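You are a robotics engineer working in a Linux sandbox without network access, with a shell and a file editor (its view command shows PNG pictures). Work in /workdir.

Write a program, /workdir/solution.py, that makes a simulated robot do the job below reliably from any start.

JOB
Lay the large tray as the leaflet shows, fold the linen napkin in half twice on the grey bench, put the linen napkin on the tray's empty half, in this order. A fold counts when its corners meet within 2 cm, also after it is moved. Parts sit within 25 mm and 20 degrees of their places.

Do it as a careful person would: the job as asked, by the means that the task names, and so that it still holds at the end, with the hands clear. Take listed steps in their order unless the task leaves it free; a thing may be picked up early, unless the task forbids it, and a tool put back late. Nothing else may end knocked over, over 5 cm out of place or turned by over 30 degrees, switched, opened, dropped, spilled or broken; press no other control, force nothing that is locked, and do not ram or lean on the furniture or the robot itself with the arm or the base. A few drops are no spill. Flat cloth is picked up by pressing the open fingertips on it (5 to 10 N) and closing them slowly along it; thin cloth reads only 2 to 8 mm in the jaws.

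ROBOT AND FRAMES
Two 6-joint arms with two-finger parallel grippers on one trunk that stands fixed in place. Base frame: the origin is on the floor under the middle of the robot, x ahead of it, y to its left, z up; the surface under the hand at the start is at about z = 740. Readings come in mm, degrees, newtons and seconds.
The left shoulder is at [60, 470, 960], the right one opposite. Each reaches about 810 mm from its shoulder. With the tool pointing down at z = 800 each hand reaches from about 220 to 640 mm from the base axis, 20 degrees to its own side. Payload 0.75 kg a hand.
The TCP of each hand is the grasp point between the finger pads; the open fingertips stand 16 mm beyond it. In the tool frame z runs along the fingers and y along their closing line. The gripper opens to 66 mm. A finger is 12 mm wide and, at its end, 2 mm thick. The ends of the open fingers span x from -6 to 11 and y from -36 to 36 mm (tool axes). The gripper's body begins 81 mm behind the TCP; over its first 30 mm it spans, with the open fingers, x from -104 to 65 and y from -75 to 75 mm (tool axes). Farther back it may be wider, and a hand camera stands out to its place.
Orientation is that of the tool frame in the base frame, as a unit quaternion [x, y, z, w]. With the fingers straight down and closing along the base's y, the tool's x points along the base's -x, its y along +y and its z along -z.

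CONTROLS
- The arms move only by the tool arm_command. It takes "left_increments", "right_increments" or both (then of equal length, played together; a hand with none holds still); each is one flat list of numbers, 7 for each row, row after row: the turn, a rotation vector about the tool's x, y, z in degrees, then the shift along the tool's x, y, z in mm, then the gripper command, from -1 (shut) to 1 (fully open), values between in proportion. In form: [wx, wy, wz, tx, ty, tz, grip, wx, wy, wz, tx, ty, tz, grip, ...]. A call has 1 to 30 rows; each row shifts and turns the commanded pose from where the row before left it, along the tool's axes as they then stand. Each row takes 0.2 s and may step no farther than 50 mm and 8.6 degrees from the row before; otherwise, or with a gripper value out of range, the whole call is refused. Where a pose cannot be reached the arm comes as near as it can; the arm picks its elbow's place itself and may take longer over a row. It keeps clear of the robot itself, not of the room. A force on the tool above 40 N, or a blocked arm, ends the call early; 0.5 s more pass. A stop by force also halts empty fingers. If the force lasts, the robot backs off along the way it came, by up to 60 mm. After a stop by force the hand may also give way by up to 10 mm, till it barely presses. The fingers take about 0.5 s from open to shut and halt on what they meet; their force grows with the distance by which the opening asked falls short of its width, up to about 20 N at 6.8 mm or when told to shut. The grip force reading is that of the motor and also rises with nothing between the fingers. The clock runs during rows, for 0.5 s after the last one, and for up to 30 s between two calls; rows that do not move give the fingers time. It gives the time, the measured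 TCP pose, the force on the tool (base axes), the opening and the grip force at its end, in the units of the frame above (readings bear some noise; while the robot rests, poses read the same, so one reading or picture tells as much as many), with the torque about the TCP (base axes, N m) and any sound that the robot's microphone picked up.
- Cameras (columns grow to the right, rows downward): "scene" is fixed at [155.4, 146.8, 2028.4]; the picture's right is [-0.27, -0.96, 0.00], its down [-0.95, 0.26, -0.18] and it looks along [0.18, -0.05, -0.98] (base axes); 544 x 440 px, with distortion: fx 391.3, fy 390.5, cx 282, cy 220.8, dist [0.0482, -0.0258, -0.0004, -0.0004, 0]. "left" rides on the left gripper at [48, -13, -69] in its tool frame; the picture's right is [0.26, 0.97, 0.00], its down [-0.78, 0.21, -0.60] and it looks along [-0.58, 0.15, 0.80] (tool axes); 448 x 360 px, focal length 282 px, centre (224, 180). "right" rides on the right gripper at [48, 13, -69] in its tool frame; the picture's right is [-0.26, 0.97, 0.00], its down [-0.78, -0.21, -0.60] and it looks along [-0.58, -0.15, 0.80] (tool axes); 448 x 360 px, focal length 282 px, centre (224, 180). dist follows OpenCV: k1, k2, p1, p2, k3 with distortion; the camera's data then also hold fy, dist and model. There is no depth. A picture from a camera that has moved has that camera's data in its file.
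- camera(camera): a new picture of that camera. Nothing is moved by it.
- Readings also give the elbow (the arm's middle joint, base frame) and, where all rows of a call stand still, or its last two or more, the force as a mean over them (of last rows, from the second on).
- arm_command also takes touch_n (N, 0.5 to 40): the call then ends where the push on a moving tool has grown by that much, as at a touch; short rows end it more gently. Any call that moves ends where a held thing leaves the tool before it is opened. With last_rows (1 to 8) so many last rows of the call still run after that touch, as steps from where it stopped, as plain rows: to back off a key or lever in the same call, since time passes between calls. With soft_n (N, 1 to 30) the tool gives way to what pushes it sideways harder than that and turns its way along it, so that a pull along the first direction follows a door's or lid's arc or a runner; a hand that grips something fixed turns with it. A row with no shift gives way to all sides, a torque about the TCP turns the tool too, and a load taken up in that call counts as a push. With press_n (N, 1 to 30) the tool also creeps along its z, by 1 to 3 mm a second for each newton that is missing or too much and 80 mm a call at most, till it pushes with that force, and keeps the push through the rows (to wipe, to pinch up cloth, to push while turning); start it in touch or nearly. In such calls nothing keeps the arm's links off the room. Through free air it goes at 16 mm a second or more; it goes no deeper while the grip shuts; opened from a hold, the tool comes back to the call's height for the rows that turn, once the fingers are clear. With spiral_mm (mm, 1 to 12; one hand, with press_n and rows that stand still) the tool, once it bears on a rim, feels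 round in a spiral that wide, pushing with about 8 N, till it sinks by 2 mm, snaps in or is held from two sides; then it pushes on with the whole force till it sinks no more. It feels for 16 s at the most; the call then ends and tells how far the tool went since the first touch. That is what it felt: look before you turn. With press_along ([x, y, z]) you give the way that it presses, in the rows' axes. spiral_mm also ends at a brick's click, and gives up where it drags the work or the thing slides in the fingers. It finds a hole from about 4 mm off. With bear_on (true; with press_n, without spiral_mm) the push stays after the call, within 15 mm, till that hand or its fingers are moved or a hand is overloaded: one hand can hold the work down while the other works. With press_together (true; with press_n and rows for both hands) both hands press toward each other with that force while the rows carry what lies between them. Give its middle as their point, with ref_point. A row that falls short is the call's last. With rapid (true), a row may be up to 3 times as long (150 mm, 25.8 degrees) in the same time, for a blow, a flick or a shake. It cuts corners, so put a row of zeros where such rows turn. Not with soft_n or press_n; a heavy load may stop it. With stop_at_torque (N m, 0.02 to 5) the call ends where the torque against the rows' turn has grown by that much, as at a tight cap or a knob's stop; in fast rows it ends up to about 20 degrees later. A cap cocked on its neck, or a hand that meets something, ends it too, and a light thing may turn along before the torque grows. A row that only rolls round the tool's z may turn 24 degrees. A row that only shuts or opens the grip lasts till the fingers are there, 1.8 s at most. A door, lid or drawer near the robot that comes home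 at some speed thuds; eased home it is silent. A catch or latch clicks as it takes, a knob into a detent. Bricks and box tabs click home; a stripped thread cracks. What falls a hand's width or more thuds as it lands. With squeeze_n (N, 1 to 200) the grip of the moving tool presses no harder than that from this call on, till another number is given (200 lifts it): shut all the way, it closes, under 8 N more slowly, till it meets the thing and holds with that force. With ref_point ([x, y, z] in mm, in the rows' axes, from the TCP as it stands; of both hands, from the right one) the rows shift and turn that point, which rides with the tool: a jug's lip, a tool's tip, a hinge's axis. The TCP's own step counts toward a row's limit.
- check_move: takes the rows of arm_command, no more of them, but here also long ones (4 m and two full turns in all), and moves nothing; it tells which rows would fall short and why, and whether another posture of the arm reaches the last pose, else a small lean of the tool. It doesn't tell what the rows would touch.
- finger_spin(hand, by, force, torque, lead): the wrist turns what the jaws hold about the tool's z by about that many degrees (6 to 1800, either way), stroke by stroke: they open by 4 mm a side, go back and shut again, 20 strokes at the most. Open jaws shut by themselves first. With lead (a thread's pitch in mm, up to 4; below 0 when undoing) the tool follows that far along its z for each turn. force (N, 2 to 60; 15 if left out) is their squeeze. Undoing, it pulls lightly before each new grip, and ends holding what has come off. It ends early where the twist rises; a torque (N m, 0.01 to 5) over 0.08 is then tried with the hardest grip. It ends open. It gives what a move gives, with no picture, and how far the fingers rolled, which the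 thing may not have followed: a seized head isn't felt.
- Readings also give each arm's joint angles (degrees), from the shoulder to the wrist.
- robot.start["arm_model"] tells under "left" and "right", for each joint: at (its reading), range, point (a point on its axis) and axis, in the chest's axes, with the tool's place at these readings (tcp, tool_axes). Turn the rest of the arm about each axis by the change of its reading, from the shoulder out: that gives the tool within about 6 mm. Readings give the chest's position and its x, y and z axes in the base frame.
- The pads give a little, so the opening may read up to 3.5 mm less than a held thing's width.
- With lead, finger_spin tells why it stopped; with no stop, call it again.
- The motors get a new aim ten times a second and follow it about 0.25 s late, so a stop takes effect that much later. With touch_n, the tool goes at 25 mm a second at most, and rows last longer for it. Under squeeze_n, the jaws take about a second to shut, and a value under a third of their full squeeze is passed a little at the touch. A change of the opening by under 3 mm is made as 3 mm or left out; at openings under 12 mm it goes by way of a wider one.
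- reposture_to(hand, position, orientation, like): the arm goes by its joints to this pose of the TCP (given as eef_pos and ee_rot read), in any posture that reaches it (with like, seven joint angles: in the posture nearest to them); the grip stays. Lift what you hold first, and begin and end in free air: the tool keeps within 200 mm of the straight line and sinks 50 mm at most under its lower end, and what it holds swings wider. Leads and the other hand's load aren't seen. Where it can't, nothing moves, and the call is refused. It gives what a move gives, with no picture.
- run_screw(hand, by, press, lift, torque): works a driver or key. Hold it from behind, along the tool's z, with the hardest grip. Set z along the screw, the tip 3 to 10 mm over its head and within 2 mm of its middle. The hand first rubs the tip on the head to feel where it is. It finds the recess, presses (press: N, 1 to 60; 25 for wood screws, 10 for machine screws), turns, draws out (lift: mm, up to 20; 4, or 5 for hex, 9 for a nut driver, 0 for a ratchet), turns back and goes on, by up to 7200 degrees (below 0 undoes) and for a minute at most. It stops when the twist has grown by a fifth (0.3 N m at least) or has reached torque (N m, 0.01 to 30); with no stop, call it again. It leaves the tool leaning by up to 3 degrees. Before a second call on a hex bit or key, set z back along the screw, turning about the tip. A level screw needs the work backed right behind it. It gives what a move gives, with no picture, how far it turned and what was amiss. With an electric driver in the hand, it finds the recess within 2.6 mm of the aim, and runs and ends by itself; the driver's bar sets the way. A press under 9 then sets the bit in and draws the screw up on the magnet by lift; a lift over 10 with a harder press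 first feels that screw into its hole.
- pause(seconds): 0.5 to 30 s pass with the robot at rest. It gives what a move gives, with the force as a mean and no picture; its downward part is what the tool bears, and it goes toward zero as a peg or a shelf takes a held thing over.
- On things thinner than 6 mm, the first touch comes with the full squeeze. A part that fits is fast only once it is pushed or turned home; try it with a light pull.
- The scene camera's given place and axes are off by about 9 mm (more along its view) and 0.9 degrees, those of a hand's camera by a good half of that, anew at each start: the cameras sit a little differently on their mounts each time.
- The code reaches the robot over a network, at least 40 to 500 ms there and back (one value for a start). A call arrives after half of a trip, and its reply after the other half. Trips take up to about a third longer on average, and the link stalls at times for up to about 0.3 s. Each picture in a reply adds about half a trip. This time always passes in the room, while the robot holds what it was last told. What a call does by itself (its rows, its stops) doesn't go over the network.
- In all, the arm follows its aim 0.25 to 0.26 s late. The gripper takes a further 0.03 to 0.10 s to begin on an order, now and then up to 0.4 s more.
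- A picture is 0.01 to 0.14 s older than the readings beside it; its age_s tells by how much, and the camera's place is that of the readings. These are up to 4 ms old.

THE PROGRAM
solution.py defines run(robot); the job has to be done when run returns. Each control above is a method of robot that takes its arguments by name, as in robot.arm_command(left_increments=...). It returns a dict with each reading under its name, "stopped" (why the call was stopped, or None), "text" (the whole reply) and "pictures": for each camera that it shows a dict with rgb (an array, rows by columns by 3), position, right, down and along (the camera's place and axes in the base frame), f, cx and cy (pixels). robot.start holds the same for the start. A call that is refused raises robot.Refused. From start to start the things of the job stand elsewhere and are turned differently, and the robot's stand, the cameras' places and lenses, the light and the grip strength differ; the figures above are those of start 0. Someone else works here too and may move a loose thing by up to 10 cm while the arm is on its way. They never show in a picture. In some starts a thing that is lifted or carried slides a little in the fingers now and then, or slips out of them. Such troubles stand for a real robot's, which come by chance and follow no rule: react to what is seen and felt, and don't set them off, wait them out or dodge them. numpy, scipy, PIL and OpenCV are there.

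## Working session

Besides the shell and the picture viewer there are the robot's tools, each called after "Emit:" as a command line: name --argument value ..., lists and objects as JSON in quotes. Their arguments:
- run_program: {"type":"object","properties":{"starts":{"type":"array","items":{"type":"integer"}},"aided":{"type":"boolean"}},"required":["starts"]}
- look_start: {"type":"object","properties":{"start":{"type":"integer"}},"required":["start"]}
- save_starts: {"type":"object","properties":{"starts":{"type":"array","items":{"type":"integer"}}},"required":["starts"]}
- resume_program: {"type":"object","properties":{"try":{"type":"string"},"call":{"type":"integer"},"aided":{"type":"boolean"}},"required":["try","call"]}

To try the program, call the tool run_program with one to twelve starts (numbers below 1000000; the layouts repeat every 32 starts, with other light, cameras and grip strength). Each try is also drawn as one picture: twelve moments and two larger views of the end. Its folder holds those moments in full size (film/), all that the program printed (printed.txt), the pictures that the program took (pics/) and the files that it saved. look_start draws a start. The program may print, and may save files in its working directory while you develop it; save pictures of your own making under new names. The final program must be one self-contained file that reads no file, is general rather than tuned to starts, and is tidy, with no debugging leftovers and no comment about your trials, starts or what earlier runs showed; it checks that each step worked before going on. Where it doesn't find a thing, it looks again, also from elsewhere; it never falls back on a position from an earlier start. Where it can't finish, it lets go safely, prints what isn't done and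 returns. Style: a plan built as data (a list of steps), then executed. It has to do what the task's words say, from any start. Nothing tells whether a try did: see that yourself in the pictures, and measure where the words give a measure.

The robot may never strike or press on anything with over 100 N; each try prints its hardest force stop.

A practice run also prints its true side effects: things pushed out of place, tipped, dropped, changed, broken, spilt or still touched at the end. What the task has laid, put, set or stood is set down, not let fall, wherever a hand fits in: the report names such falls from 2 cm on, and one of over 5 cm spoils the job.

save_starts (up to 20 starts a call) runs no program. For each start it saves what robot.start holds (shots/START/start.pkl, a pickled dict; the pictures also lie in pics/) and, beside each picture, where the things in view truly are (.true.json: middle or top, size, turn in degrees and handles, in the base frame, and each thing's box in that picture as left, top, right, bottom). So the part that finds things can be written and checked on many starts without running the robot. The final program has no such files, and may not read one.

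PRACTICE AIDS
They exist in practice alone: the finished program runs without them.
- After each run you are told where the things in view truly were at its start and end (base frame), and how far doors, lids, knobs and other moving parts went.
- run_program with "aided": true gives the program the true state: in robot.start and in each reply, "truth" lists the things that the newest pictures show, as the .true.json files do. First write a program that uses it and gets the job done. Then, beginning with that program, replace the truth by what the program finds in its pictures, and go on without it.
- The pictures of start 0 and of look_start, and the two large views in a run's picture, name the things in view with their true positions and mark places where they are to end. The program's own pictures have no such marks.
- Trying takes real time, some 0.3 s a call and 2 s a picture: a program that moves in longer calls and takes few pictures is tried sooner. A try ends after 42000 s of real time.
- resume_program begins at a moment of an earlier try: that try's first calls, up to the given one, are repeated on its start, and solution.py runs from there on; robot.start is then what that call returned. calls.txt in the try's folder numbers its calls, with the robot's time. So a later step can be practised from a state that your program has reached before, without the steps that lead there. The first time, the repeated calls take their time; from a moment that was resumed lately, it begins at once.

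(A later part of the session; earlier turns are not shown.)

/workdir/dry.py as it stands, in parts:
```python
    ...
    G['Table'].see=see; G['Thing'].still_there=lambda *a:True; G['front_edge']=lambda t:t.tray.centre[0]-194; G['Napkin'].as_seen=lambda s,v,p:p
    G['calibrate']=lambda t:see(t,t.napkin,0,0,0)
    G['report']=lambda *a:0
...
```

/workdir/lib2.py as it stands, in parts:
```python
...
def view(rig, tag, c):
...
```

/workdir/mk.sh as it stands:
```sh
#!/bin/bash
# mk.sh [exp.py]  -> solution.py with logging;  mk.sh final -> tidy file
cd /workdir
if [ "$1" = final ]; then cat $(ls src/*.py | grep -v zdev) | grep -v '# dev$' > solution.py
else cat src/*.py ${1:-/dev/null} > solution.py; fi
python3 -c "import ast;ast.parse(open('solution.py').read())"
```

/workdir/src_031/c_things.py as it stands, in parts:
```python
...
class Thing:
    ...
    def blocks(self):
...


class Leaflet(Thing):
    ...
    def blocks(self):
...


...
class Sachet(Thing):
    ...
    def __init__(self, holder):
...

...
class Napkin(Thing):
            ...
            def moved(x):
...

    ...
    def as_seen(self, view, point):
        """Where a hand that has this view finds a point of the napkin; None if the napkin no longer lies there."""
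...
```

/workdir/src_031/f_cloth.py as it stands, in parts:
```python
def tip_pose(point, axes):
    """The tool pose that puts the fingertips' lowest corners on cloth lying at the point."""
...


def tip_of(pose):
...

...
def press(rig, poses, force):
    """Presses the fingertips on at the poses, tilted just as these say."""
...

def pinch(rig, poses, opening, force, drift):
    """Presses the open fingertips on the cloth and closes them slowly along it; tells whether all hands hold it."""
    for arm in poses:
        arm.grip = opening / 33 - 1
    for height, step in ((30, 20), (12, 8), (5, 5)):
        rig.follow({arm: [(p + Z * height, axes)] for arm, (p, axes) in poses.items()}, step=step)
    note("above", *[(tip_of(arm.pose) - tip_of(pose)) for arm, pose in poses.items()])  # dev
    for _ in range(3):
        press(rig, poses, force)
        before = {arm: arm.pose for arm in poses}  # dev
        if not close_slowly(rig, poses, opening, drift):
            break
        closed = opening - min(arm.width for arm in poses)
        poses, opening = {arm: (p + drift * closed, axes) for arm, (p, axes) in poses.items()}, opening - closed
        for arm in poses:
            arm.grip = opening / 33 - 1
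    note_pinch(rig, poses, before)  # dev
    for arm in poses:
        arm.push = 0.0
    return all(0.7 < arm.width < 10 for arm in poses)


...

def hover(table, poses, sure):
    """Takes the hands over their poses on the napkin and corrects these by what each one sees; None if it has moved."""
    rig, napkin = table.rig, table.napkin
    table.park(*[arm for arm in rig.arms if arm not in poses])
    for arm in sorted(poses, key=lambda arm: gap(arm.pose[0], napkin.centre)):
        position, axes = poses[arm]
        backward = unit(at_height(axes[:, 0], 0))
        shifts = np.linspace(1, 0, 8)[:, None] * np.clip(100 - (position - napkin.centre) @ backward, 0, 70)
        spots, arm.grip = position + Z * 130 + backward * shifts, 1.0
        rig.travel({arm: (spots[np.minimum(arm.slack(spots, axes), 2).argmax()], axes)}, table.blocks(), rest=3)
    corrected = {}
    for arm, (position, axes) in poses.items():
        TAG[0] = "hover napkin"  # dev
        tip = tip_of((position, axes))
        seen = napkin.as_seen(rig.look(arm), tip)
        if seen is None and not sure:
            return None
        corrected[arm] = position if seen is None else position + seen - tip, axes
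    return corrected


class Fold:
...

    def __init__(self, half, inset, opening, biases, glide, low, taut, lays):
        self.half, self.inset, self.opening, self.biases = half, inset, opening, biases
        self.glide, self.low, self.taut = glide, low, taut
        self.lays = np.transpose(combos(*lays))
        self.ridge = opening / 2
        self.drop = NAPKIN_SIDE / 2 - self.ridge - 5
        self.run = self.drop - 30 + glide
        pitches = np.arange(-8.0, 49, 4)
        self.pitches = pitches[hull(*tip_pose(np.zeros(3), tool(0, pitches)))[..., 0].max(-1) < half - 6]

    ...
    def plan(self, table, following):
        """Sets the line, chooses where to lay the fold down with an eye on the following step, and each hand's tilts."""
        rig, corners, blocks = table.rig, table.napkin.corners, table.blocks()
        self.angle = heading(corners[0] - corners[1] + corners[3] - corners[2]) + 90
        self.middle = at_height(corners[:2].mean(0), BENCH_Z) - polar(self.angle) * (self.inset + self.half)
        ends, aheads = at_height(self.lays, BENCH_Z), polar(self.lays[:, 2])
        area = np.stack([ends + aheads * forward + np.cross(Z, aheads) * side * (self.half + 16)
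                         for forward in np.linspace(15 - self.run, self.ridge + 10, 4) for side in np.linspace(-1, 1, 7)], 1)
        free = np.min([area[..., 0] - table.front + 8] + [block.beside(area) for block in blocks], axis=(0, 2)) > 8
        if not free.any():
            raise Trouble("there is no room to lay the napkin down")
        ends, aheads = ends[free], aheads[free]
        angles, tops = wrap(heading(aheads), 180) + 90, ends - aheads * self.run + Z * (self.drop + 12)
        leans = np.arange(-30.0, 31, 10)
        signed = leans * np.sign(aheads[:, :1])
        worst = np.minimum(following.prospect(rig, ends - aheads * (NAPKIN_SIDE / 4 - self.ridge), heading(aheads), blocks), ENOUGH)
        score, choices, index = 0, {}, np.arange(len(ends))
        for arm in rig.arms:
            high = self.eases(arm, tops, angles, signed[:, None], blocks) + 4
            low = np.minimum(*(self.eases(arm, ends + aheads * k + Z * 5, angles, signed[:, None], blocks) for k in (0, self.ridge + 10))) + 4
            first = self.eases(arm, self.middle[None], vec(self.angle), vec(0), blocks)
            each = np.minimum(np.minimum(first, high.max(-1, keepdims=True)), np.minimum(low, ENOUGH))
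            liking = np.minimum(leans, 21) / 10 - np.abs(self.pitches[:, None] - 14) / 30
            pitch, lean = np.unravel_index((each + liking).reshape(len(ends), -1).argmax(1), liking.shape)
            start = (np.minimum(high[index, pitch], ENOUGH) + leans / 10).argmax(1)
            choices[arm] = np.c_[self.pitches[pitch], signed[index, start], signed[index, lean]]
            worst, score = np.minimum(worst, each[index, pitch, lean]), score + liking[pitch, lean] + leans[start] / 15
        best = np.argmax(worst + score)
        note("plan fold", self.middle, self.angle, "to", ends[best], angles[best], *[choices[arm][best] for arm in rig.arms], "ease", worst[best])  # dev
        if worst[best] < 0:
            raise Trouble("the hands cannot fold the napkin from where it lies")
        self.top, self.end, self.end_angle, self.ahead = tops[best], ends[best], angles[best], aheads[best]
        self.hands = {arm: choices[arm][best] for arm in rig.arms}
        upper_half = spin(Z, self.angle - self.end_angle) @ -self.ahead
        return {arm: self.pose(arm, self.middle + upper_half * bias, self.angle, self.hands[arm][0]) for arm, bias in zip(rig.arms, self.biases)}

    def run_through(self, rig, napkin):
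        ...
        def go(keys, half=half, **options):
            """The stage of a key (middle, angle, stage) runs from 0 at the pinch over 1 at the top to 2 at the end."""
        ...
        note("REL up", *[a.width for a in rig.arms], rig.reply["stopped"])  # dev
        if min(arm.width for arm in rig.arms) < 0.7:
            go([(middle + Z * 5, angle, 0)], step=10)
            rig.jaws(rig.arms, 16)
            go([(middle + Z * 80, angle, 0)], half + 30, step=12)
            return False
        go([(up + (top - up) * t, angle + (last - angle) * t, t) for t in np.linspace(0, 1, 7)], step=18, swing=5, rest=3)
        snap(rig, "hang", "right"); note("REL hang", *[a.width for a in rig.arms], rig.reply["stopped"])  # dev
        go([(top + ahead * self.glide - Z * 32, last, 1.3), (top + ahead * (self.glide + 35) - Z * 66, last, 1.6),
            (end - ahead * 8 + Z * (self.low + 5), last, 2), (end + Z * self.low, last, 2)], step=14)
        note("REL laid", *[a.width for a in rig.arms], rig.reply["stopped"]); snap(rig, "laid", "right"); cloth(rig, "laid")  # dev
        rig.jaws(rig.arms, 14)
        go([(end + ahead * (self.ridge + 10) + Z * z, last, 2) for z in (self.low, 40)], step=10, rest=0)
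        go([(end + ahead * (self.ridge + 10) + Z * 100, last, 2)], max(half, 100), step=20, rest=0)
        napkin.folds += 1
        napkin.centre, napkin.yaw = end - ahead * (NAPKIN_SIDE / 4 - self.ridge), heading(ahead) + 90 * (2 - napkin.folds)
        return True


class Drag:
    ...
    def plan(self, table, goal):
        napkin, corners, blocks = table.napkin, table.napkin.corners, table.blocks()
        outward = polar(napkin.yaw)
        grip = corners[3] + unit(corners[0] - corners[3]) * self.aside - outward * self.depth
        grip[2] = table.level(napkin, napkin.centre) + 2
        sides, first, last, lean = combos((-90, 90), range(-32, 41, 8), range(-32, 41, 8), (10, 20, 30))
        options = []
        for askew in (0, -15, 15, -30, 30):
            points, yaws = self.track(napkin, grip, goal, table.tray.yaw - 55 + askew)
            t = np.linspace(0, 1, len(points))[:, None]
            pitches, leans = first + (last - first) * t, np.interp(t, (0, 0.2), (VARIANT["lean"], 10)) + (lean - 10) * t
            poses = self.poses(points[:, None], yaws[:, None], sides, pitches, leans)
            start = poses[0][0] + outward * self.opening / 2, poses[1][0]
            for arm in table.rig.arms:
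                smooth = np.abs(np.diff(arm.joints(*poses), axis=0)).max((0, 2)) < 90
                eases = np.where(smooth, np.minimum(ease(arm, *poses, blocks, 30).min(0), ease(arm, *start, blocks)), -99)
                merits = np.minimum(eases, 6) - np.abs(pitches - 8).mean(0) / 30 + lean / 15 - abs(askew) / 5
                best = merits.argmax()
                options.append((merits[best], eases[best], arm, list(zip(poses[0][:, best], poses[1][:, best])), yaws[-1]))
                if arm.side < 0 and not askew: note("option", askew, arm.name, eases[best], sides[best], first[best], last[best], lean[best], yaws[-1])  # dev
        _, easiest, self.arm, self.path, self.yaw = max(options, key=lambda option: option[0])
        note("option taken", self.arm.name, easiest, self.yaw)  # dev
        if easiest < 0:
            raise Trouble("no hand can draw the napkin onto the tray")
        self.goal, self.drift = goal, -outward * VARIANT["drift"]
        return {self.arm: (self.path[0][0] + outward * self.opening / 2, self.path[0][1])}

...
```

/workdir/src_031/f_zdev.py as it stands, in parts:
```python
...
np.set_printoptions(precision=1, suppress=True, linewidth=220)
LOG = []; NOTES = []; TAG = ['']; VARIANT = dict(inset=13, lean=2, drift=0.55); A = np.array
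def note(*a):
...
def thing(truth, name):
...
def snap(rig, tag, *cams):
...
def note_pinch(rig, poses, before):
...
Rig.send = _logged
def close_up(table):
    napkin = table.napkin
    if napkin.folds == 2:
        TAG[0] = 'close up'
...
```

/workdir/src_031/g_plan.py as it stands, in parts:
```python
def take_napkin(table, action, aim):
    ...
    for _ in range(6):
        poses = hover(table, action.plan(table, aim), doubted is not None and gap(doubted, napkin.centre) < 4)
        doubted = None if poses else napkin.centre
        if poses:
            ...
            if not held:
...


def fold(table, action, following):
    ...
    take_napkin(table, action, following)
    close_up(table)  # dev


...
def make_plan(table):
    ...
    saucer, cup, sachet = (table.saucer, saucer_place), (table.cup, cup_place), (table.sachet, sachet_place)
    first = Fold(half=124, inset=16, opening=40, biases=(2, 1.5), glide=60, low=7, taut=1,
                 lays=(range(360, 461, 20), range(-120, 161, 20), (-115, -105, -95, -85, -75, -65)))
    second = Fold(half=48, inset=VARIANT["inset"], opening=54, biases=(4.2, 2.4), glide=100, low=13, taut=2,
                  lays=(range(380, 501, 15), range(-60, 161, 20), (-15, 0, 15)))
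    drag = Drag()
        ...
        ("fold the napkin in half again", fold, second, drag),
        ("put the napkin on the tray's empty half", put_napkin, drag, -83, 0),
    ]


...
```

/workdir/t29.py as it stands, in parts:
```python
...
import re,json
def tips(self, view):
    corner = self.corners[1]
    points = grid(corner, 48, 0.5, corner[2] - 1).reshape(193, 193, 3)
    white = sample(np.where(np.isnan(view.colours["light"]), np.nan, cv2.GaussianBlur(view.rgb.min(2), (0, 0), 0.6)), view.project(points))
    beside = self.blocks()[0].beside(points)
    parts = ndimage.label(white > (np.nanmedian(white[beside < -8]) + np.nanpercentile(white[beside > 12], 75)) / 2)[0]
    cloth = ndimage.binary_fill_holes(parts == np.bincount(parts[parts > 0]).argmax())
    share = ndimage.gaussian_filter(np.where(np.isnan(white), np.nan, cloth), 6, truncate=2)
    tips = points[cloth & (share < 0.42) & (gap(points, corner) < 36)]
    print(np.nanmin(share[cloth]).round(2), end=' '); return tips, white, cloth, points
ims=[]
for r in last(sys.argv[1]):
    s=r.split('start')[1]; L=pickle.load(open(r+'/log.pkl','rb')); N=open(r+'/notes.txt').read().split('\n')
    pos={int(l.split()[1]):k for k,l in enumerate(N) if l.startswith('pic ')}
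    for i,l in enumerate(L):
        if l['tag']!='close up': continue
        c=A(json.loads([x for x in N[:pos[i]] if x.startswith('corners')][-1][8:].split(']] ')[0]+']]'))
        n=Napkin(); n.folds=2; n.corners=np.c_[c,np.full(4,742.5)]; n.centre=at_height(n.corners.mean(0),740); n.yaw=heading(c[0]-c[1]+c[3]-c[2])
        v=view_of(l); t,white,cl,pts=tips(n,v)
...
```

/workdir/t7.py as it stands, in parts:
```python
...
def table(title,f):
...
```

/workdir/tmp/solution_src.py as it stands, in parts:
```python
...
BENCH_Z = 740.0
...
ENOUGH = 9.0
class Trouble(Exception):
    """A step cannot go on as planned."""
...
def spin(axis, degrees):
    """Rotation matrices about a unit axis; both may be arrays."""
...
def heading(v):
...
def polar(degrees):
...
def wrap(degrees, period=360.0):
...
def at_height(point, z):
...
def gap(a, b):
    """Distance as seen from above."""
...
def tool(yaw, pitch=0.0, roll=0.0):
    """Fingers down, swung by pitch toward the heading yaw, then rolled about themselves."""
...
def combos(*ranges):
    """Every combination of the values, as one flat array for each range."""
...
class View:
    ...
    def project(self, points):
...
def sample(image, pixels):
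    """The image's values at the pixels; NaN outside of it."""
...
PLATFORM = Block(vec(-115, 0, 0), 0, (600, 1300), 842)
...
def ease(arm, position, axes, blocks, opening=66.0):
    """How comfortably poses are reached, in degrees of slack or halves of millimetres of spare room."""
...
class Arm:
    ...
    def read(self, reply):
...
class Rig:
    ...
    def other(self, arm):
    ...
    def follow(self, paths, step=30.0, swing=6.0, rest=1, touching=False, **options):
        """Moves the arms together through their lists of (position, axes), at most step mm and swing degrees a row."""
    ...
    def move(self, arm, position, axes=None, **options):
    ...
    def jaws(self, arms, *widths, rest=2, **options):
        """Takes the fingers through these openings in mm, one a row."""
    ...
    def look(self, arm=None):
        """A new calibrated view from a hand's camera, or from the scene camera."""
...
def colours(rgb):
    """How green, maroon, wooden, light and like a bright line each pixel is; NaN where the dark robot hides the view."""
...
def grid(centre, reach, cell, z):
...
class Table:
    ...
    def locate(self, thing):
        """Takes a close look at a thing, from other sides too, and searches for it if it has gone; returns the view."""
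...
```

View /workdir/tmp/a.png

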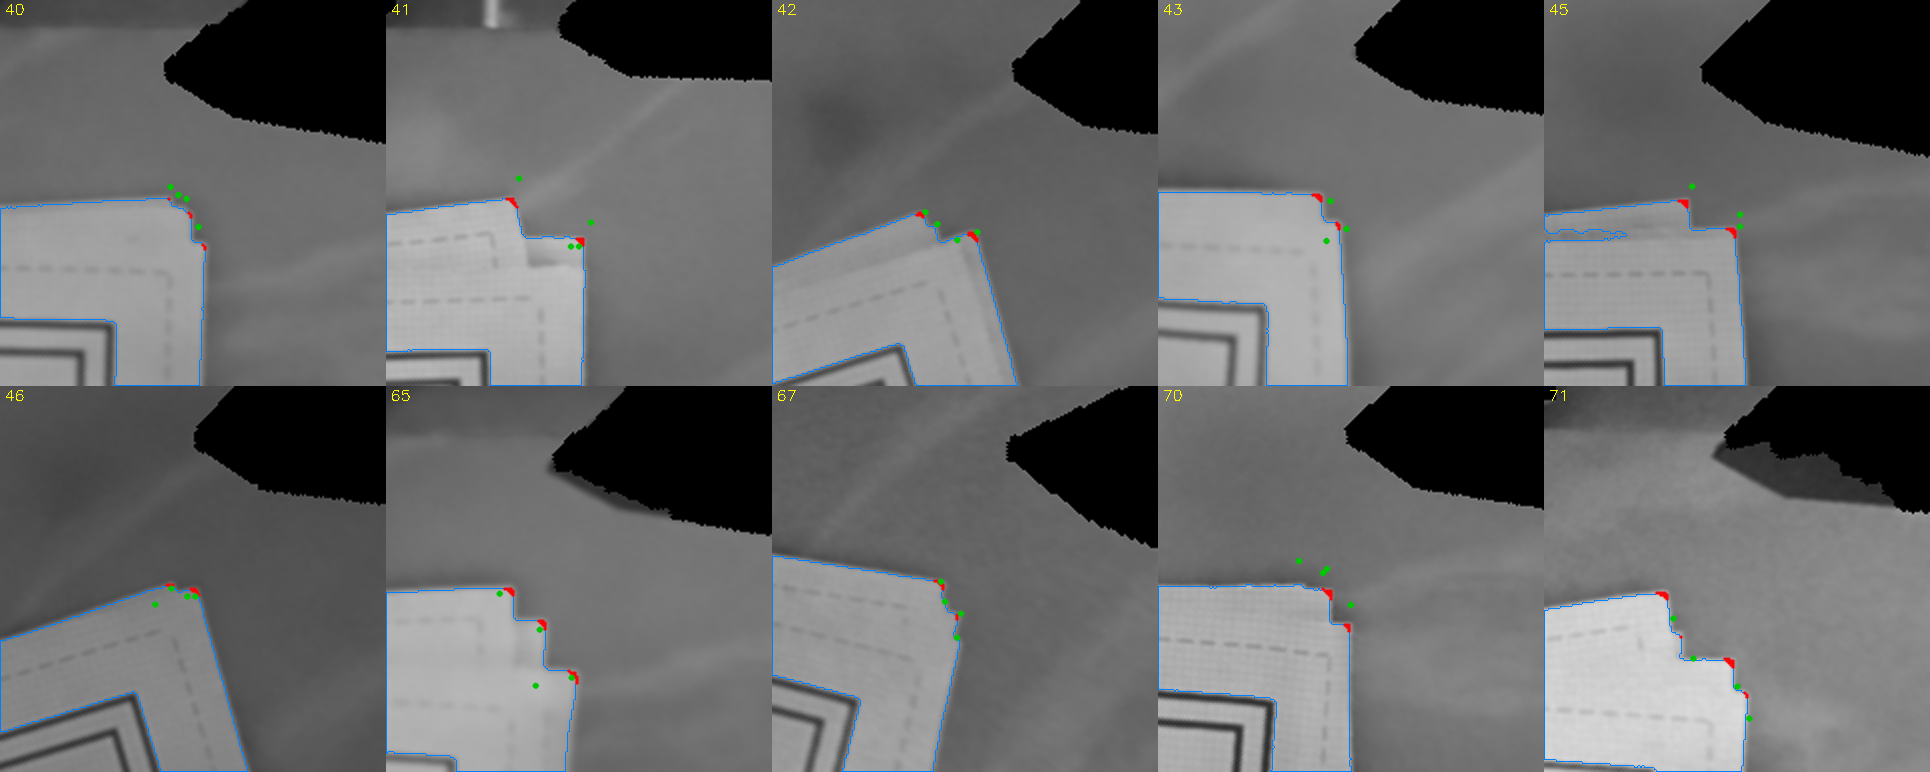

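```bash
cd /workdir && python3 - <<'EOF'
import re
def sub(path, old, new, count=1):
    s=open(path).read(); assert s.count(old)>=1, (path, old); open(path,'w').write(s.replace(old,new) if count==0 else s.replace(old,new,count))

# --- napkin tips
s=open('src/c_things.py').read()
s+='''
    def tips(self, view):
        """Of the tips that the layers show at the open corner, the two that lie farthest apart; None if there is none."""
        corner = self.corners[1]
        points = grid(corner, 48, 0.5, corner[2] - 1).reshape(193, 193, 3)
        white = sample(cv2.GaussianBlur(view.rgb.min(2), (0, 0), 0.6) + 0 * view.colours["light"], view.project(points))
        beside, shown = self.blocks()[0].beside(points), np.isfinite(white)
        inside, outside = white[shown & (beside < -8)], white[shown & (beside > 12)]
        if min(len(inside), len(outside)) < 500:
            return None
        parts = ndimage.label(white > (np.median(inside) + np.percentile(outside, 75)) / 2)[0]
        cloth = (parts == np.bincount(parts.ravel(), parts.ravel() > 0).argmax()).astype(np.uint8)
        cloth = ndimage.binary_fill_holes(cv2.morphologyEx(cloth, cv2.MORPH_CLOSE, cv2.getStructuringElement(cv2.MORPH_ELLIPSE, (7, 7))))
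        share = ndimage.gaussian_filter(np.where(shown, cloth, np.nan), 6, truncate=2)
        tips = points[cloth & (share < 0.425) & (gap(points, corner) < 36)]
        across = tips @ polar(self.yaw + 45)
        return tips[[across.argmin(), across.argmax()]] if len(tips) else None
'''
open('src/c_things.py','w').write(s)

p='src/f_cloth.py'
sub(p,'''def pinch(rig, poses, opening, force, drift):
    """Presses the open fingertips on the cloth and closes them slowly along it; tells whether all hands hold it."""
    for arm in poses:
        arm.grip = opening / 33 - 1
    for height, step in ((30, 20), (12, 8), (5, 5)):
        rig.follow({arm: [(p + Z * height, axes)] for arm, (p, axes) in poses.items()}, step=step)
    note("above", *[(tip_of(arm.pose) - tip_of(pose)) for arm, pose in poses.items()])  # dev
''','''def descend(rig, poses, opening):
    for arm in poses:
        arm.grip = opening / 33 - 1
    for height, step in ((30, 20), (12, 8), (5, 5)):
        rig.follow({arm: [(p + Z * height, axes)] for arm, (p, axes) in poses.items()}, step=step)
    note("above", *[(tip_of(arm.pose) - tip_of(pose)) for arm, pose in poses.items()])  # dev


def pinch(rig, poses, opening, force, drift):
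    """Presses the open fingertips on the cloth and closes them slowly along it; tells whether all hands hold it."""
    descend(rig, poses, opening)
''')
sub(p,'''def hover(table, poses, sure):
    """Takes the hands over their poses on the napkin and corrects these by what each one sees; None if it has moved."""
    rig, napkin = table.rig, table.napkin
''','''def hover(table, poses):
    """Takes the hands to where their cameras look down on their poses on the napkin."""
    rig, napkin = table.rig, table.napkin
''')
sub(p,'''    corrected = {}
    for arm, (position, axes) in poses.items():
        TAG[0] = "hover napkin"  # dev
        tip = tip_of((position, axes))
        seen = napkin.as_seen(rig.look(arm), tip)
''','''

def take_aim(table, poses, sure):
    """The poses on the napkin, corrected by what each hand sees from above them; None if the napkin has moved."""
    hover(table, poses)
    corrected = {}
    for arm, (position, axes) in poses.items():
        TAG[0] = "hover napkin"  # dev
        tip = tip_of((position, axes))
        seen = table.napkin.as_seen(table.rig.look(arm), tip)
''')
# longer lay-down
sub(p,'''    def __init__(self, half, inset, opening, biases, glide, low, taut, lays):
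        self.half, self.inset, self.opening, self.biases = half, inset, opening, biases
        self.glide, self.low, self.taut = glide, low, taut
''','''    def __init__(self, half, inset, opening, biases, low, taut, lays):
        """The lays are the ranges of x, y and heading at which the line may end, and of how far it trails till there."""
        self.half, self.inset, self.opening, self.biases, self.low, self.taut = half, inset, opening, biases, low, taut
''')
sub(p,'''        self.run = self.drop - 30 + glide
''','')
sub(p,'''        ends, aheads = at_height(self.lays, BENCH_Z), polar(self.lays[:, 2])
        area = np.stack([ends + aheads * forward + np.cross(Z, aheads) * side * (self.half + 16)
                         for forward in np.linspace(15 - self.run, self.ridge + 10, 4) for side in np.linspace(-1, 1, 7)], 1)
''','''        ends, aheads, runs = at_height(self.lays[:, :3], BENCH_Z), polar(self.lays[:, 2]), self.lays[:, 3:]
        area = np.stack([ends + aheads * forward + np.cross(Z, aheads) * side * (self.half + 16)
                         for forward in np.linspace(15 - runs, self.ridge + 10, 5) for side in np.linspace(-1, 1, 7)], 1)
''')
sub(p,'''        ends, aheads = ends[free], aheads[free]
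        angles, tops = wrap(heading(aheads), 180) + 90, ends - aheads * self.run + Z * (self.drop + 12)
''','''        ends, aheads, runs = ends[free], aheads[free], runs[free]
        angles, tops = wrap(heading(aheads), 180) + 90, ends - aheads * runs + Z * (self.drop + 14)
''')
sub(p,"score, choices, index = 0, {}, np.arange(len(ends))","score, choices, index = runs[:, 0] / 12, {}, np.arange(len(ends))")
sub(p,'''"ease", worst[best])  # dev''','''"ease", worst[best], "run", runs[best, 0])  # dev''')
sub(p,'''        go([(top + ahead * self.glide - Z * 32, last, 1.3), (top + ahead * (self.glide + 35) - Z * 66, last, 1.6),
            (end - ahead * 8 + Z * (self.low + 5), last, 2), (end + Z * self.low, last, 2)], step=14)
''','''        glide = gap(top, end) - self.drop + 30
        go([(top + ahead * min(glide - 5, 90) - Z * 32, last, 1.2), (top + ahead * glide - Z * 35, last, 1.3),
            (top + ahead * (glide + 37) - Z * 66, last, 1.6), (end - ahead * 8 + Z * (self.low + 5), last, 2),
            (end + Z * self.low, last, 2)], step=14)
''')
s=open(p).read()
s+='''

def corner_hold(table, point, across):
    """The hand and its pose that put the fingertips on both sides of the point, closing along the heading across."""
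    yaws, pitches = combos((across - 90, across + 90), range(-24, 41, 4))
    poses = tip_pose(point, tool(yaws, pitches))
    merits = np.array([np.minimum(ease(arm, *poses, table.blocks(), 40), ENOUGH) for arm in table.rig.arms])
    hand, best = np.unravel_index((merits - np.abs(pitches - 8) / 8).argmax(), merits.shape)
    note("plan corner", hand, yaws[best], pitches[best], merits[hand, best])  # dev
    if merits[hand, best] < 0:
        raise Trouble("no hand reaches the napkin's open corner")
    return table.rig.arms[hand], (poses[0][best], poses[1][best])


def slide_together(rig, arm, axes, tips, inward):
    """Presses one fingertip on each of two tips of cloth, a little way inward, and slides them toward each other."""
    spread = gap(*tips)
    askew = np.clip(wrap(heading(tips[1] - tips[0]) - heading(axes[:, 1]), 180), -25, 25)
    pose = tip_pose(tips.mean(0) + inward * VARIANT["depth"], spin(Z, askew) @ axes)
    descend(rig, {arm: pose}, spread + 9)
    press(rig, {arm: pose}, VARIANT["force"])
    snap(rig, "slide", arm.name); before = {arm: arm.pose}  # dev
    rig.jaws([arm], *np.linspace(spread + 9, 13, int(spread / 4))[1:])
    note_pinch(rig, {arm: pose}, before); snap(rig, "slid", arm.name)  # dev
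    arm.push = 0.0
    rig.move(arm, pose[0] + Z * 40, step=8)
'''
open(p,'w').write(s)

p='src/g_plan.py'
sub(p,"poses = hover(table, action.plan","poses = take_aim(table, action.plan")
sub(p,'''    close_up(table)  # dev
''','''

def even_out(table):
    """Looks closely whether the four corners meet, and slides them together for as long as they do not."""
    rig, napkin, spread = table.rig, table.napkin, np.inf
    for attempt in range(5):
        inward = polar(napkin.yaw - 45)
        arm, pose = corner_hold(table, napkin.corners[1] + inward * 12, napkin.yaw + 45)
        hover(table, {arm: pose})
        TAG[0] = "tips"  # dev
        tips = napkin.tips(rig.look(arm))
        note("RESULT tips", None if tips is None else gap(*tips), "true", true_spread(rig))  # dev
        if tips is None:
            table.locate(napkin)
            continue
        spread = gap(*tips)
        if spread < VARIANT["limit"] + attempt or attempt == 4:
            break
        slide_together(rig, arm, pose[1], tips, inward)
    if spread > 22:
        print("The napkin's corners are not seen to meet.")
''')
sub(p,'''biases=(2, 1.5), glide=60, low=7, taut=1,
                 lays=(range(360, 461, 20), range(-120, 161, 20), (-115, -105, -95, -85, -75, -65)))''','''biases=(2, 1.5), low=7, taut=1,
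                 lays=(range(360, 461, 20), range(-120, 161, 20), range(-115, -64, 10), (145, 175, 205)))''')
sub(p,'''inset=VARIANT["inset"], opening=54, biases=(4.2, 2.4), glide=100, low=13, taut=2,
                  lays=(range(380, 501, 15), range(-60, 161, 20), (-15, 0, 15)))''','''inset=15, opening=54, biases=VARIANT["biases"], low=13, taut=2,
                  lays=(range(380, 531, 15), range(-60, 161, 20), (-15, 0, 15), (178, 205, 230)))''')
sub(p,'''        ("put the napkin on the tray's empty half", put_napkin, drag, -83, 0),
''','''        ("make the napkin's corners meet", even_out),
        ("put the napkin on the tray's empty half", put_napkin, drag, -83, 0),
        ("make the napkin's corners meet on the tray", even_out),
''')
sub('src/f_cloth.py','(VARIANT["lean"], 10)','(2.5, 10)')
sub('src/f_cloth.py','-outward * VARIANT["drift"]','-outward * 0.55')
p='src/f_zdev.py'
sub(p,"VARIANT = dict(inset=13, lean=2, drift=0.55)","VARIANT = dict(biases=(2.2, 1.3), depth=11.5, force=7, limit=14)")
s=open(p).read(); s=s[:s.index('def close_up')]+'''def true_spread(rig):
    t = thing(getattr(rig, 'truth', None), 'linen napkin')
    return t and round(pdist(A(t['own_corners'])).max())
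'''
open(p,'w').write(s)
sub('dry.py',"    G['calibrate']=","    G['Napkin'].tips=lambda s,v:s.corners[1]+np.array([[-1],[1]])*G['polar'](s.yaw+45)*(10 if setattr(s,'n',getattr(s,'n',0)+1) or s.n%2 else 3)\n    G['calibrate']=")
EOF
./mk.sh && (python3 dry.py 0 1 2 3 4 5 6 7 > tmp/d1.txt & python3 dry.py 8 9 10 11 12 13 14 15 > tmp/d2.txt; wait; cat tmp/d1.txt tmp/d2.txt | grep -E "^[0-9]|plan fold|corner|TROUBLE|Trace|taken" | uniq | cut -c1-170)
```

```text
0 t 373 calls 144 cpu 18
     plan fold [400. -50. 740.] 92.05 to [400.  40. 740.] 15.0 [  4.  30. -20.] [12. 30. 30.] ease 9.0 run 205.0
     plan fold [387.6  86.4 740. ] 105.0 to [425. -20. 740.] 90.0 [32. 30. 20.] [32. 30. 20.] ease 9.0 run 230.0
     plan corner 0 -45.0 8.0 9.0
     option taken right 8.3 -13.5
     plan corner 1 -58.5 8.0 9.0
1 t 365 calls 143 cpu 14
     plan fold [450. -50. 740.] 92.05 to [440.  20. 740.] 15.0 [ -4.  30. -30.] [12. 30. 30.] ease 8.43 run 205.0
     plan fold [427.6  66.4 740. ] 105.0 to [470.   0. 740.] 90.0 [32. 30. 10.] [32. 30. 10.] ease 9.0 run 230.0
     plan corner 0 -45.0 8.0 9.0
     option taken right 7.46 -12.38
     plan corner 1 -57.38 8.0 9.0
2 t 357 calls 139 cpu 14
     plan fold [450.  50. 740.] 92.05 to [440.  20. 740.] 15.0 [ -4.  30. -30.] [12. 30. 30.] ease 8.44 run 205.0
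     plan fold [427.6  66.4 740. ] 105.0 to [470.   0. 740.] 90.0 [32. 30. 10.] [32. 30. 10.] ease 9.0 run 230.0
     plan corner 0 -45.0 8.0 9.0
     option taken right 10.57 -17.07
     plan corner 1 -62.07 8.0 9.0
3 t 385 calls 146 cpu 13
     plan fold [343. 234. 740.] 89.59 to [400.  80. 740.] 5.0 [ -4.  30. -10.] [24. 30. 20.] ease 6.28 run 145.0
     plan fold [395.8 127.8 740. ] 95.0 to [425. 120. 740.] 75.0 [32. 30. 20.] [32. 30. 10.] ease 9.0 run 230.0
     plan corner 0 -60.0 8.0 9.0
     option taken right 10.07 -17.1
     plan corner 0 -62.1 8.0 9.0
4 t 343 calls 131 cpu 13
     plan fold [ 481. -106.  740.] 92.45 to [ 400. -120.  740.] 165.0 [ 16. -30.  20.] [ -4. -30. -20.] ease 8.77 run 145.0
     plan fold [412.4 -73.6 740. ] 75.0 to [470.   0. 740.] 90.0 [32. 30. 10.] [32. 30. 10.] ease 9.0 run 230.0
     plan corner 0 -45.0 8.0 9.0
     option taken right 8.28 -10.82
     plan corner 1 -55.82 8.0 9.0
5 t 374 calls 142 cpu 17
     plan fold [400.   0. 740.] 92.05 to [400.  40. 740.] 15.0 [  4.  30. -20.] [12. 30. 30.] ease 9.0 run 205.0
     plan fold [387.6  86.4 740. ] 105.0 to [425. -20. 740.] 90.0 [32. 30. 20.] [32. 30. 20.] ease 9.0 run 230.0
     plan corner 0 -45.0 8.0 9.0
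     option taken right 7.02 -15.91
     plan corner 1 -60.91 8.0 9.0
6 t 338 calls 130 cpu 13
     plan fold [ 450. -100.  740.] 92.05 to [440.  40. 740.] 15.0 [  4.  30. -30.] [20. 30. 20.] ease 7.04 run 205.0
     plan fold [427.6  86.4 740. ] 105.0 to [470. -20. 740.] 90.0 [36. 30. 10.] [40. 30. 20.] ease 7.22 run 230.0
     plan corner 0 -45.0 8.0 9.0
     option taken right 9.17 -11.4
     plan corner 1 -56.4 8.0 9.0
Not done: fold the napkin in half; fold the napkin in half again; make the napkin's corners meet; put the napkin on the tray's empty half; make the napkin's corners meet 
7 t 148 calls 51 cpu 6
     plan fold [ 450. -150.  740.] 92.05 to [400. -20. 740.] 175.0 [ 20. -30. -20.] [ 12. -30. -30.] ease -2.0 run 205.0
     TROUBLE fold the napkin in half the hands cannot fold the napkin from where it lies
8 t 340 calls 132 cpu 14
     plan fold [450. -50. 740.] 92.05 to [440.  20. 740.] 15.0 [ -4.  30. -30.] [12. 30. 30.] ease 8.4 run 205.0
     plan fold [427.6  66.4 740. ] 105.0 to [470.   0. 740.] 90.0 [32. 30. 10.] [32. 30. 10.] ease 9.0 run 230.0
     plan corner 0 -45.0 8.0 9.0
     option taken right 7.46 -12.38
     plan corner 1 -57.38 8.0 9.0
9 t 359 calls 139 cpu 14
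     plan fold [442.  42. 740.] 95.32 to [440.  20. 740.] 15.0 [ -4.  30. -30.] [12. 30. 30.] ease 8.4 run 205.0
     plan fold [427.6  66.4 740. ] 105.0 to [470.   0. 740.] 90.0 [32. 30. 10.] [32. 30. 10.] ease 9.0 run 230.0
     plan corner 0 -45.0 8.0 9.0
     option taken right 10.55 -17.07
     plan corner 1 -62.07 8.0 9.0
10 t 374 calls 144 cpu 19
     plan fold [381. -53. 740.] 87.14 to [400.  40. 740.] 15.0 [  4.  30. -20.] [12. 30. 30.] ease 9.0 run 205.0
     plan fold [387.6  86.4 740. ] 105.0 to [425. -20. 740.] 90.0 [32. 30. 20.] [32. 30. 20.] ease 9.0 run 230.0
     plan corner 0 -45.0 8.0 9.0
     option taken right 8.26 -13.5
     plan corner 1 -58.5 8.0 9.0
11 t 370 calls 141 cpu 23
     plan fold [386.  16. 740.] 93.08 to [400.  40. 740.] 15.0 [  4.  30. -20.] [12. 30. 30.] ease 9.0 run 205.0
     plan fold [387.6  86.4 740. ] 105.0 to [425. -20. 740.] 90.0 [32. 30. 20.] [32. 30. 20.] ease 9.0 run 230.0
     plan corner 0 -45.0 8.0 9.0
     option taken right 7.02 -15.91
     plan corner 1 -60.91 8.0 9.0
12 t 341 calls 132 cpu 13
     plan fold [489. -82. 740.] 100.27 to [440.  40. 740.] 15.0 [  4.  30. -30.] [20. 30. 20.] ease 6.66 run 205.0
     plan fold [427.6  86.4 740. ] 105.0 to [470. -20. 740.] 90.0 [36. 30. 10.] [40. 30. 20.] ease 7.21 run 230.0
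     plan corner 0 -45.0 8.0 9.0
     option taken right 9.15 -11.4
     plan corner 1 -56.4 8.0 9.0
13 t 343 calls 133 cpu 13
     plan fold [466. -80. 740.] 93.9 to [440.  40. 740.] 15.0 [  4.  30. -30.] [20. 30. 20.] ease 7.04 run 205.0
     plan fold [427.6  86.4 740. ] 105.0 to [470. -20. 740.] 90.0 [36. 30. 10.] [40. 30. 20.] ease 7.23 run 230.0
     plan corner 0 -45.0 8.0 9.0
     option taken right 9.2 -11.4
     plan corner 1 -56.4 8.0 9.0
14 t 381 calls 145 cpu 18
     plan fold [375. -53. 740.] 85.91 to [400.  40. 740.] 15.0 [  4.  30. -20.] [12. 30. 30.] ease 9.0 run 205.0
     plan fold [387.6  86.4 740. ] 105.0 to [425. -20. 740.] 90.0 [32. 30. 20.] [32. 30. 20.] ease 9.0 run 230.0
     plan corner 0 -45.0 8.0 9.0
     option taken right 8.27 -13.5
     plan corner 1 -58.5 8.0 9.0
15 t 365 calls 141 cpu 14
     plan fold [450.  50. 740.] 92.05 to [440.  20. 740.] 15.0 [ -4.  30. -30.] [12. 30. 30.] ease 8.44 run 205.0
     plan fold [427.6  66.4 740. ] 105.0 to [470.   0. 740.] 90.0 [32. 30. 10.] [32. 30. 10.] ease 9.0 run 230.0
     plan corner 0 -45.0 8.0 9.0
     option taken right 10.58 -17.07
     plan corner 1 -62.07 8.0 9.0
```

```bash
cd /workdir && cat > sub.py <<'EOF'
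def sub(path, old, new):
    s=open(path).read(); assert s.count(old)==1, (path, s.count(old), old); open(path,'w').write(s.replace(old,new))
EOF
python3 - <<'EOF'
from sub import sub
p='src/f_cloth.py'
sub(p,'''        free = np.min([area[..., 0] - table.front + 8] + [block.beside(area) for block in blocks], axis=(0, 2)) > 8
''','''        inside = np.minimum(area[..., 0] - table.front, PLATFORM.beside(area) - 50)
        free = np.min([inside, *[block.beside(area) for block in blocks]], axis=(0, 2)) > 8
''')
sub(p,"best = np.argmax(worst + score)","best = np.argmax(worst + 3 * np.minimum(worst, 4) + score)")
EOF
cat > exp.py <<'EOF'
def vary(k): VARIANT.update(biases=((4.2, 2.4), (-0.5, -0.3), (4.8, 2.8))[k % 3], depth=(10, 13)[k // 3 % 2], force=7, limit=12)
_make_plan = make_plan
def make_plan(table):
    return [step for step in _make_plan(table) if step[1] is not lay]
EOF
./mk.sh exp.py && (python3 dry.py 0 1 2 3 4 5 6 7 > tmp/d1.txt & python3 dry.py 8 9 10 11 12 13 14 15 > tmp/d2.txt; wait; cat tmp/d1.txt tmp/d2.txt | grep -E "^[0-9]|plan fold|TROUBLE|Trace" | uniq | sed 's/740\.//g; s/  */ /g' | cut -c1-170)
```

```text
0 t 190 calls 76 cpu 8
 plan fold [400. -50. ] 92.05 to [ 400. -120. ] 165.0 [ 12. -30. 10.] [ -4. -30. -20.] ease 9.0 run 145.0
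 plan fold [412.4 -73.6 ] 75.0 to [470. -40. ] 105.0 [32. 30. 20.] [32. 30. 0.] ease 9.0 run 230.0
1 t 189 calls 75 cpu 7
 plan fold [450. -50. ] 92.05 to [ 400. -120. ] 165.0 [ 12. -30. 10.] [ -4. -30. -20.] ease 9.0 run 145.0
 plan fold [412.4 -73.6 ] 75.0 to [470. 0. ] 90.0 [32. 30. 10.] [32. 30. 10.] ease 9.0 run 230.0
2 t 185 calls 74 cpu 8
 plan fold [450. 50. ] 92.05 to [440. 20. ] 15.0 [ -4. 30. -30.] [12. 30. 30.] ease 8.44 run 205.0
 plan fold [427.6 66.4 ] 105.0 to [470. 0. ] 90.0 [32. 30. 10.] [32. 30. 10.] ease 9.0 run 230.0
3 t 195 calls 75 cpu 6
 plan fold [343. 234. ] 89.59 to [400. 80. ] 5.0 [ 8. 20. -20.] [24. 30. 20.] ease 3.4 run 145.0
 plan fold [395.8 127.8 ] 95.0 to [470. 100. ] 75.0 [32. 30. 0.] [32. 30. 0.] ease 9.0 run 230.0
4 t 192 calls 75 cpu 6
 plan fold [ 481. -106. ] 92.45 to [ 400. -120. ] 165.0 [ 16. -30. 20.] [ -4. -30. -20.] ease 8.77 run 145.0
 plan fold [412.4 -73.6 ] 75.0 to [470. 0. ] 90.0 [32. 30. 10.] [32. 30. 10.] ease 9.0 run 230.0
5 t 183 calls 74 cpu 7
 plan fold [400. 0. ] 92.05 to [420. 40. ] 15.0 [ -4. 30. -20.] [12. 30. 30.] ease 9.0 run 175.0
 plan fold [407.6 86.4 ] 105.0 to [470. 20. ] 75.0 [32. 30. 0.] [32. 30. 20.] ease 9.0 run 230.0
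6 t 195 calls 75 cpu 5
 plan fold [ 450. -100. ] 92.05 to [ 400. -120. ] 165.0 [ 12. -30. 10.] [ -4. -30. -20.] ease 9.0 run 145.0
 plan fold [412.4 -73.6 ] 75.0 to [470. -60. ] 90.0 [36. 30. 0.] [32. 30. 20.] ease 9.0 run 230.0
7 t 197 calls 76 cpu 5
 plan fold [ 450. -150. ] 92.05 to [ 400. -120. ] 175.0 [ 16. -30. 10.] [ -4. -30. -20.] ease 4.77 run 145.0
 plan fold [404.2 -72.2 ] 85.0 to [440. -60. ] 105.0 [ 32. 30. -20.] [32. 30. 10.] ease 6.12 run 178.0
8 t 190 calls 75 cpu 6
 plan fold [450. -50. ] 92.05 to [ 400. -120. ] 165.0 [ 12. -30. 10.] [ -4. -30. -20.] ease 9.0 run 145.0
 plan fold [412.4 -73.6 ] 75.0 to [470. 0. ] 90.0 [32. 30. 10.] [32. 30. 10.] ease 9.0 run 230.0
9 t 185 calls 74 cpu 9
 plan fold [442. 42. ] 95.32 to [440. 20. ] 15.0 [ -4. 30. -30.] [12. 30. 30.] ease 8.4 run 205.0
 plan fold [427.6 66.4 ] 105.0 to [470. 0. ] 90.0 [32. 30. 10.] [32. 30. 10.] ease 9.0 run 230.0
10 t 191 calls 76 cpu 8
 plan fold [381. -53. ] 87.14 to [ 400. -120. ] 165.0 [ 12. -30. 10.] [ -4. -30. -20.] ease 9.0 run 145.0
 plan fold [412.4 -73.6 ] 75.0 to [470. -40. ] 105.0 [32. 30. 20.] [32. 30. 0.] ease 9.0 run 230.0
11 t 189 calls 75 cpu 11
 plan fold [386. 16. ] 93.08 to [440. 20. ] 15.0 [ -4. 30. -30.] [12. 30. 30.] ease 8.49 run 205.0
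 plan fold [427.6 66.4 ] 105.0 to [470. -40. ] 105.0 [32. 30. 20.] [32. 30. 0.] ease 9.0 run 230.0
12 t 191 calls 75 cpu 5
 plan fold [489. -82. ] 100.27 to [ 400. -120. ] 165.0 [ 12. -30. 10.] [ -4. -30. -20.] ease 9.0 run 145.0
 plan fold [412.4 -73.6 ] 75.0 to [470. 0. ] 90.0 [32. 30. 10.] [32. 30. 10.] ease 9.0 run 230.0
13 t 191 calls 75 cpu 6
 plan fold [466. -80. ] 93.9 to [ 400. -120. ] 165.0 [ 12. -30. 10.] [ -4. -30. -20.] ease 9.0 run 145.0
 plan fold [412.4 -73.6 ] 75.0 to [470. 0. ] 90.0 [32. 30. 10.] [32. 30. 10.] ease 9.0 run 230.0
14 t 191 calls 75 cpu 6
 plan fold [375. -53. ] 85.91 to [ 400. -120. ] 165.0 [ 12. -30. 10.] [ -4. -30. -20.] ease 9.0 run 145.0
 plan fold [412.4 -73.6 ] 75.0 to [470. 0. ] 90.0 [32. 30. 10.] [32. 30. 10.] ease 9.0 run 230.0
15 t 183 calls 74 cpu 7
 plan fold [450. 50. ] 92.05 to [440. 20. ] 15.0 [ -4. 20. -30.] [12. 30. 30.] ease 6.7 run 175.0
 plan fold [427.6 66.4 ] 105.0 to [470. 0. ] 90.0 [32. 30. 10.] [32. 30. 10.] ease 7.58 run 230.0
```

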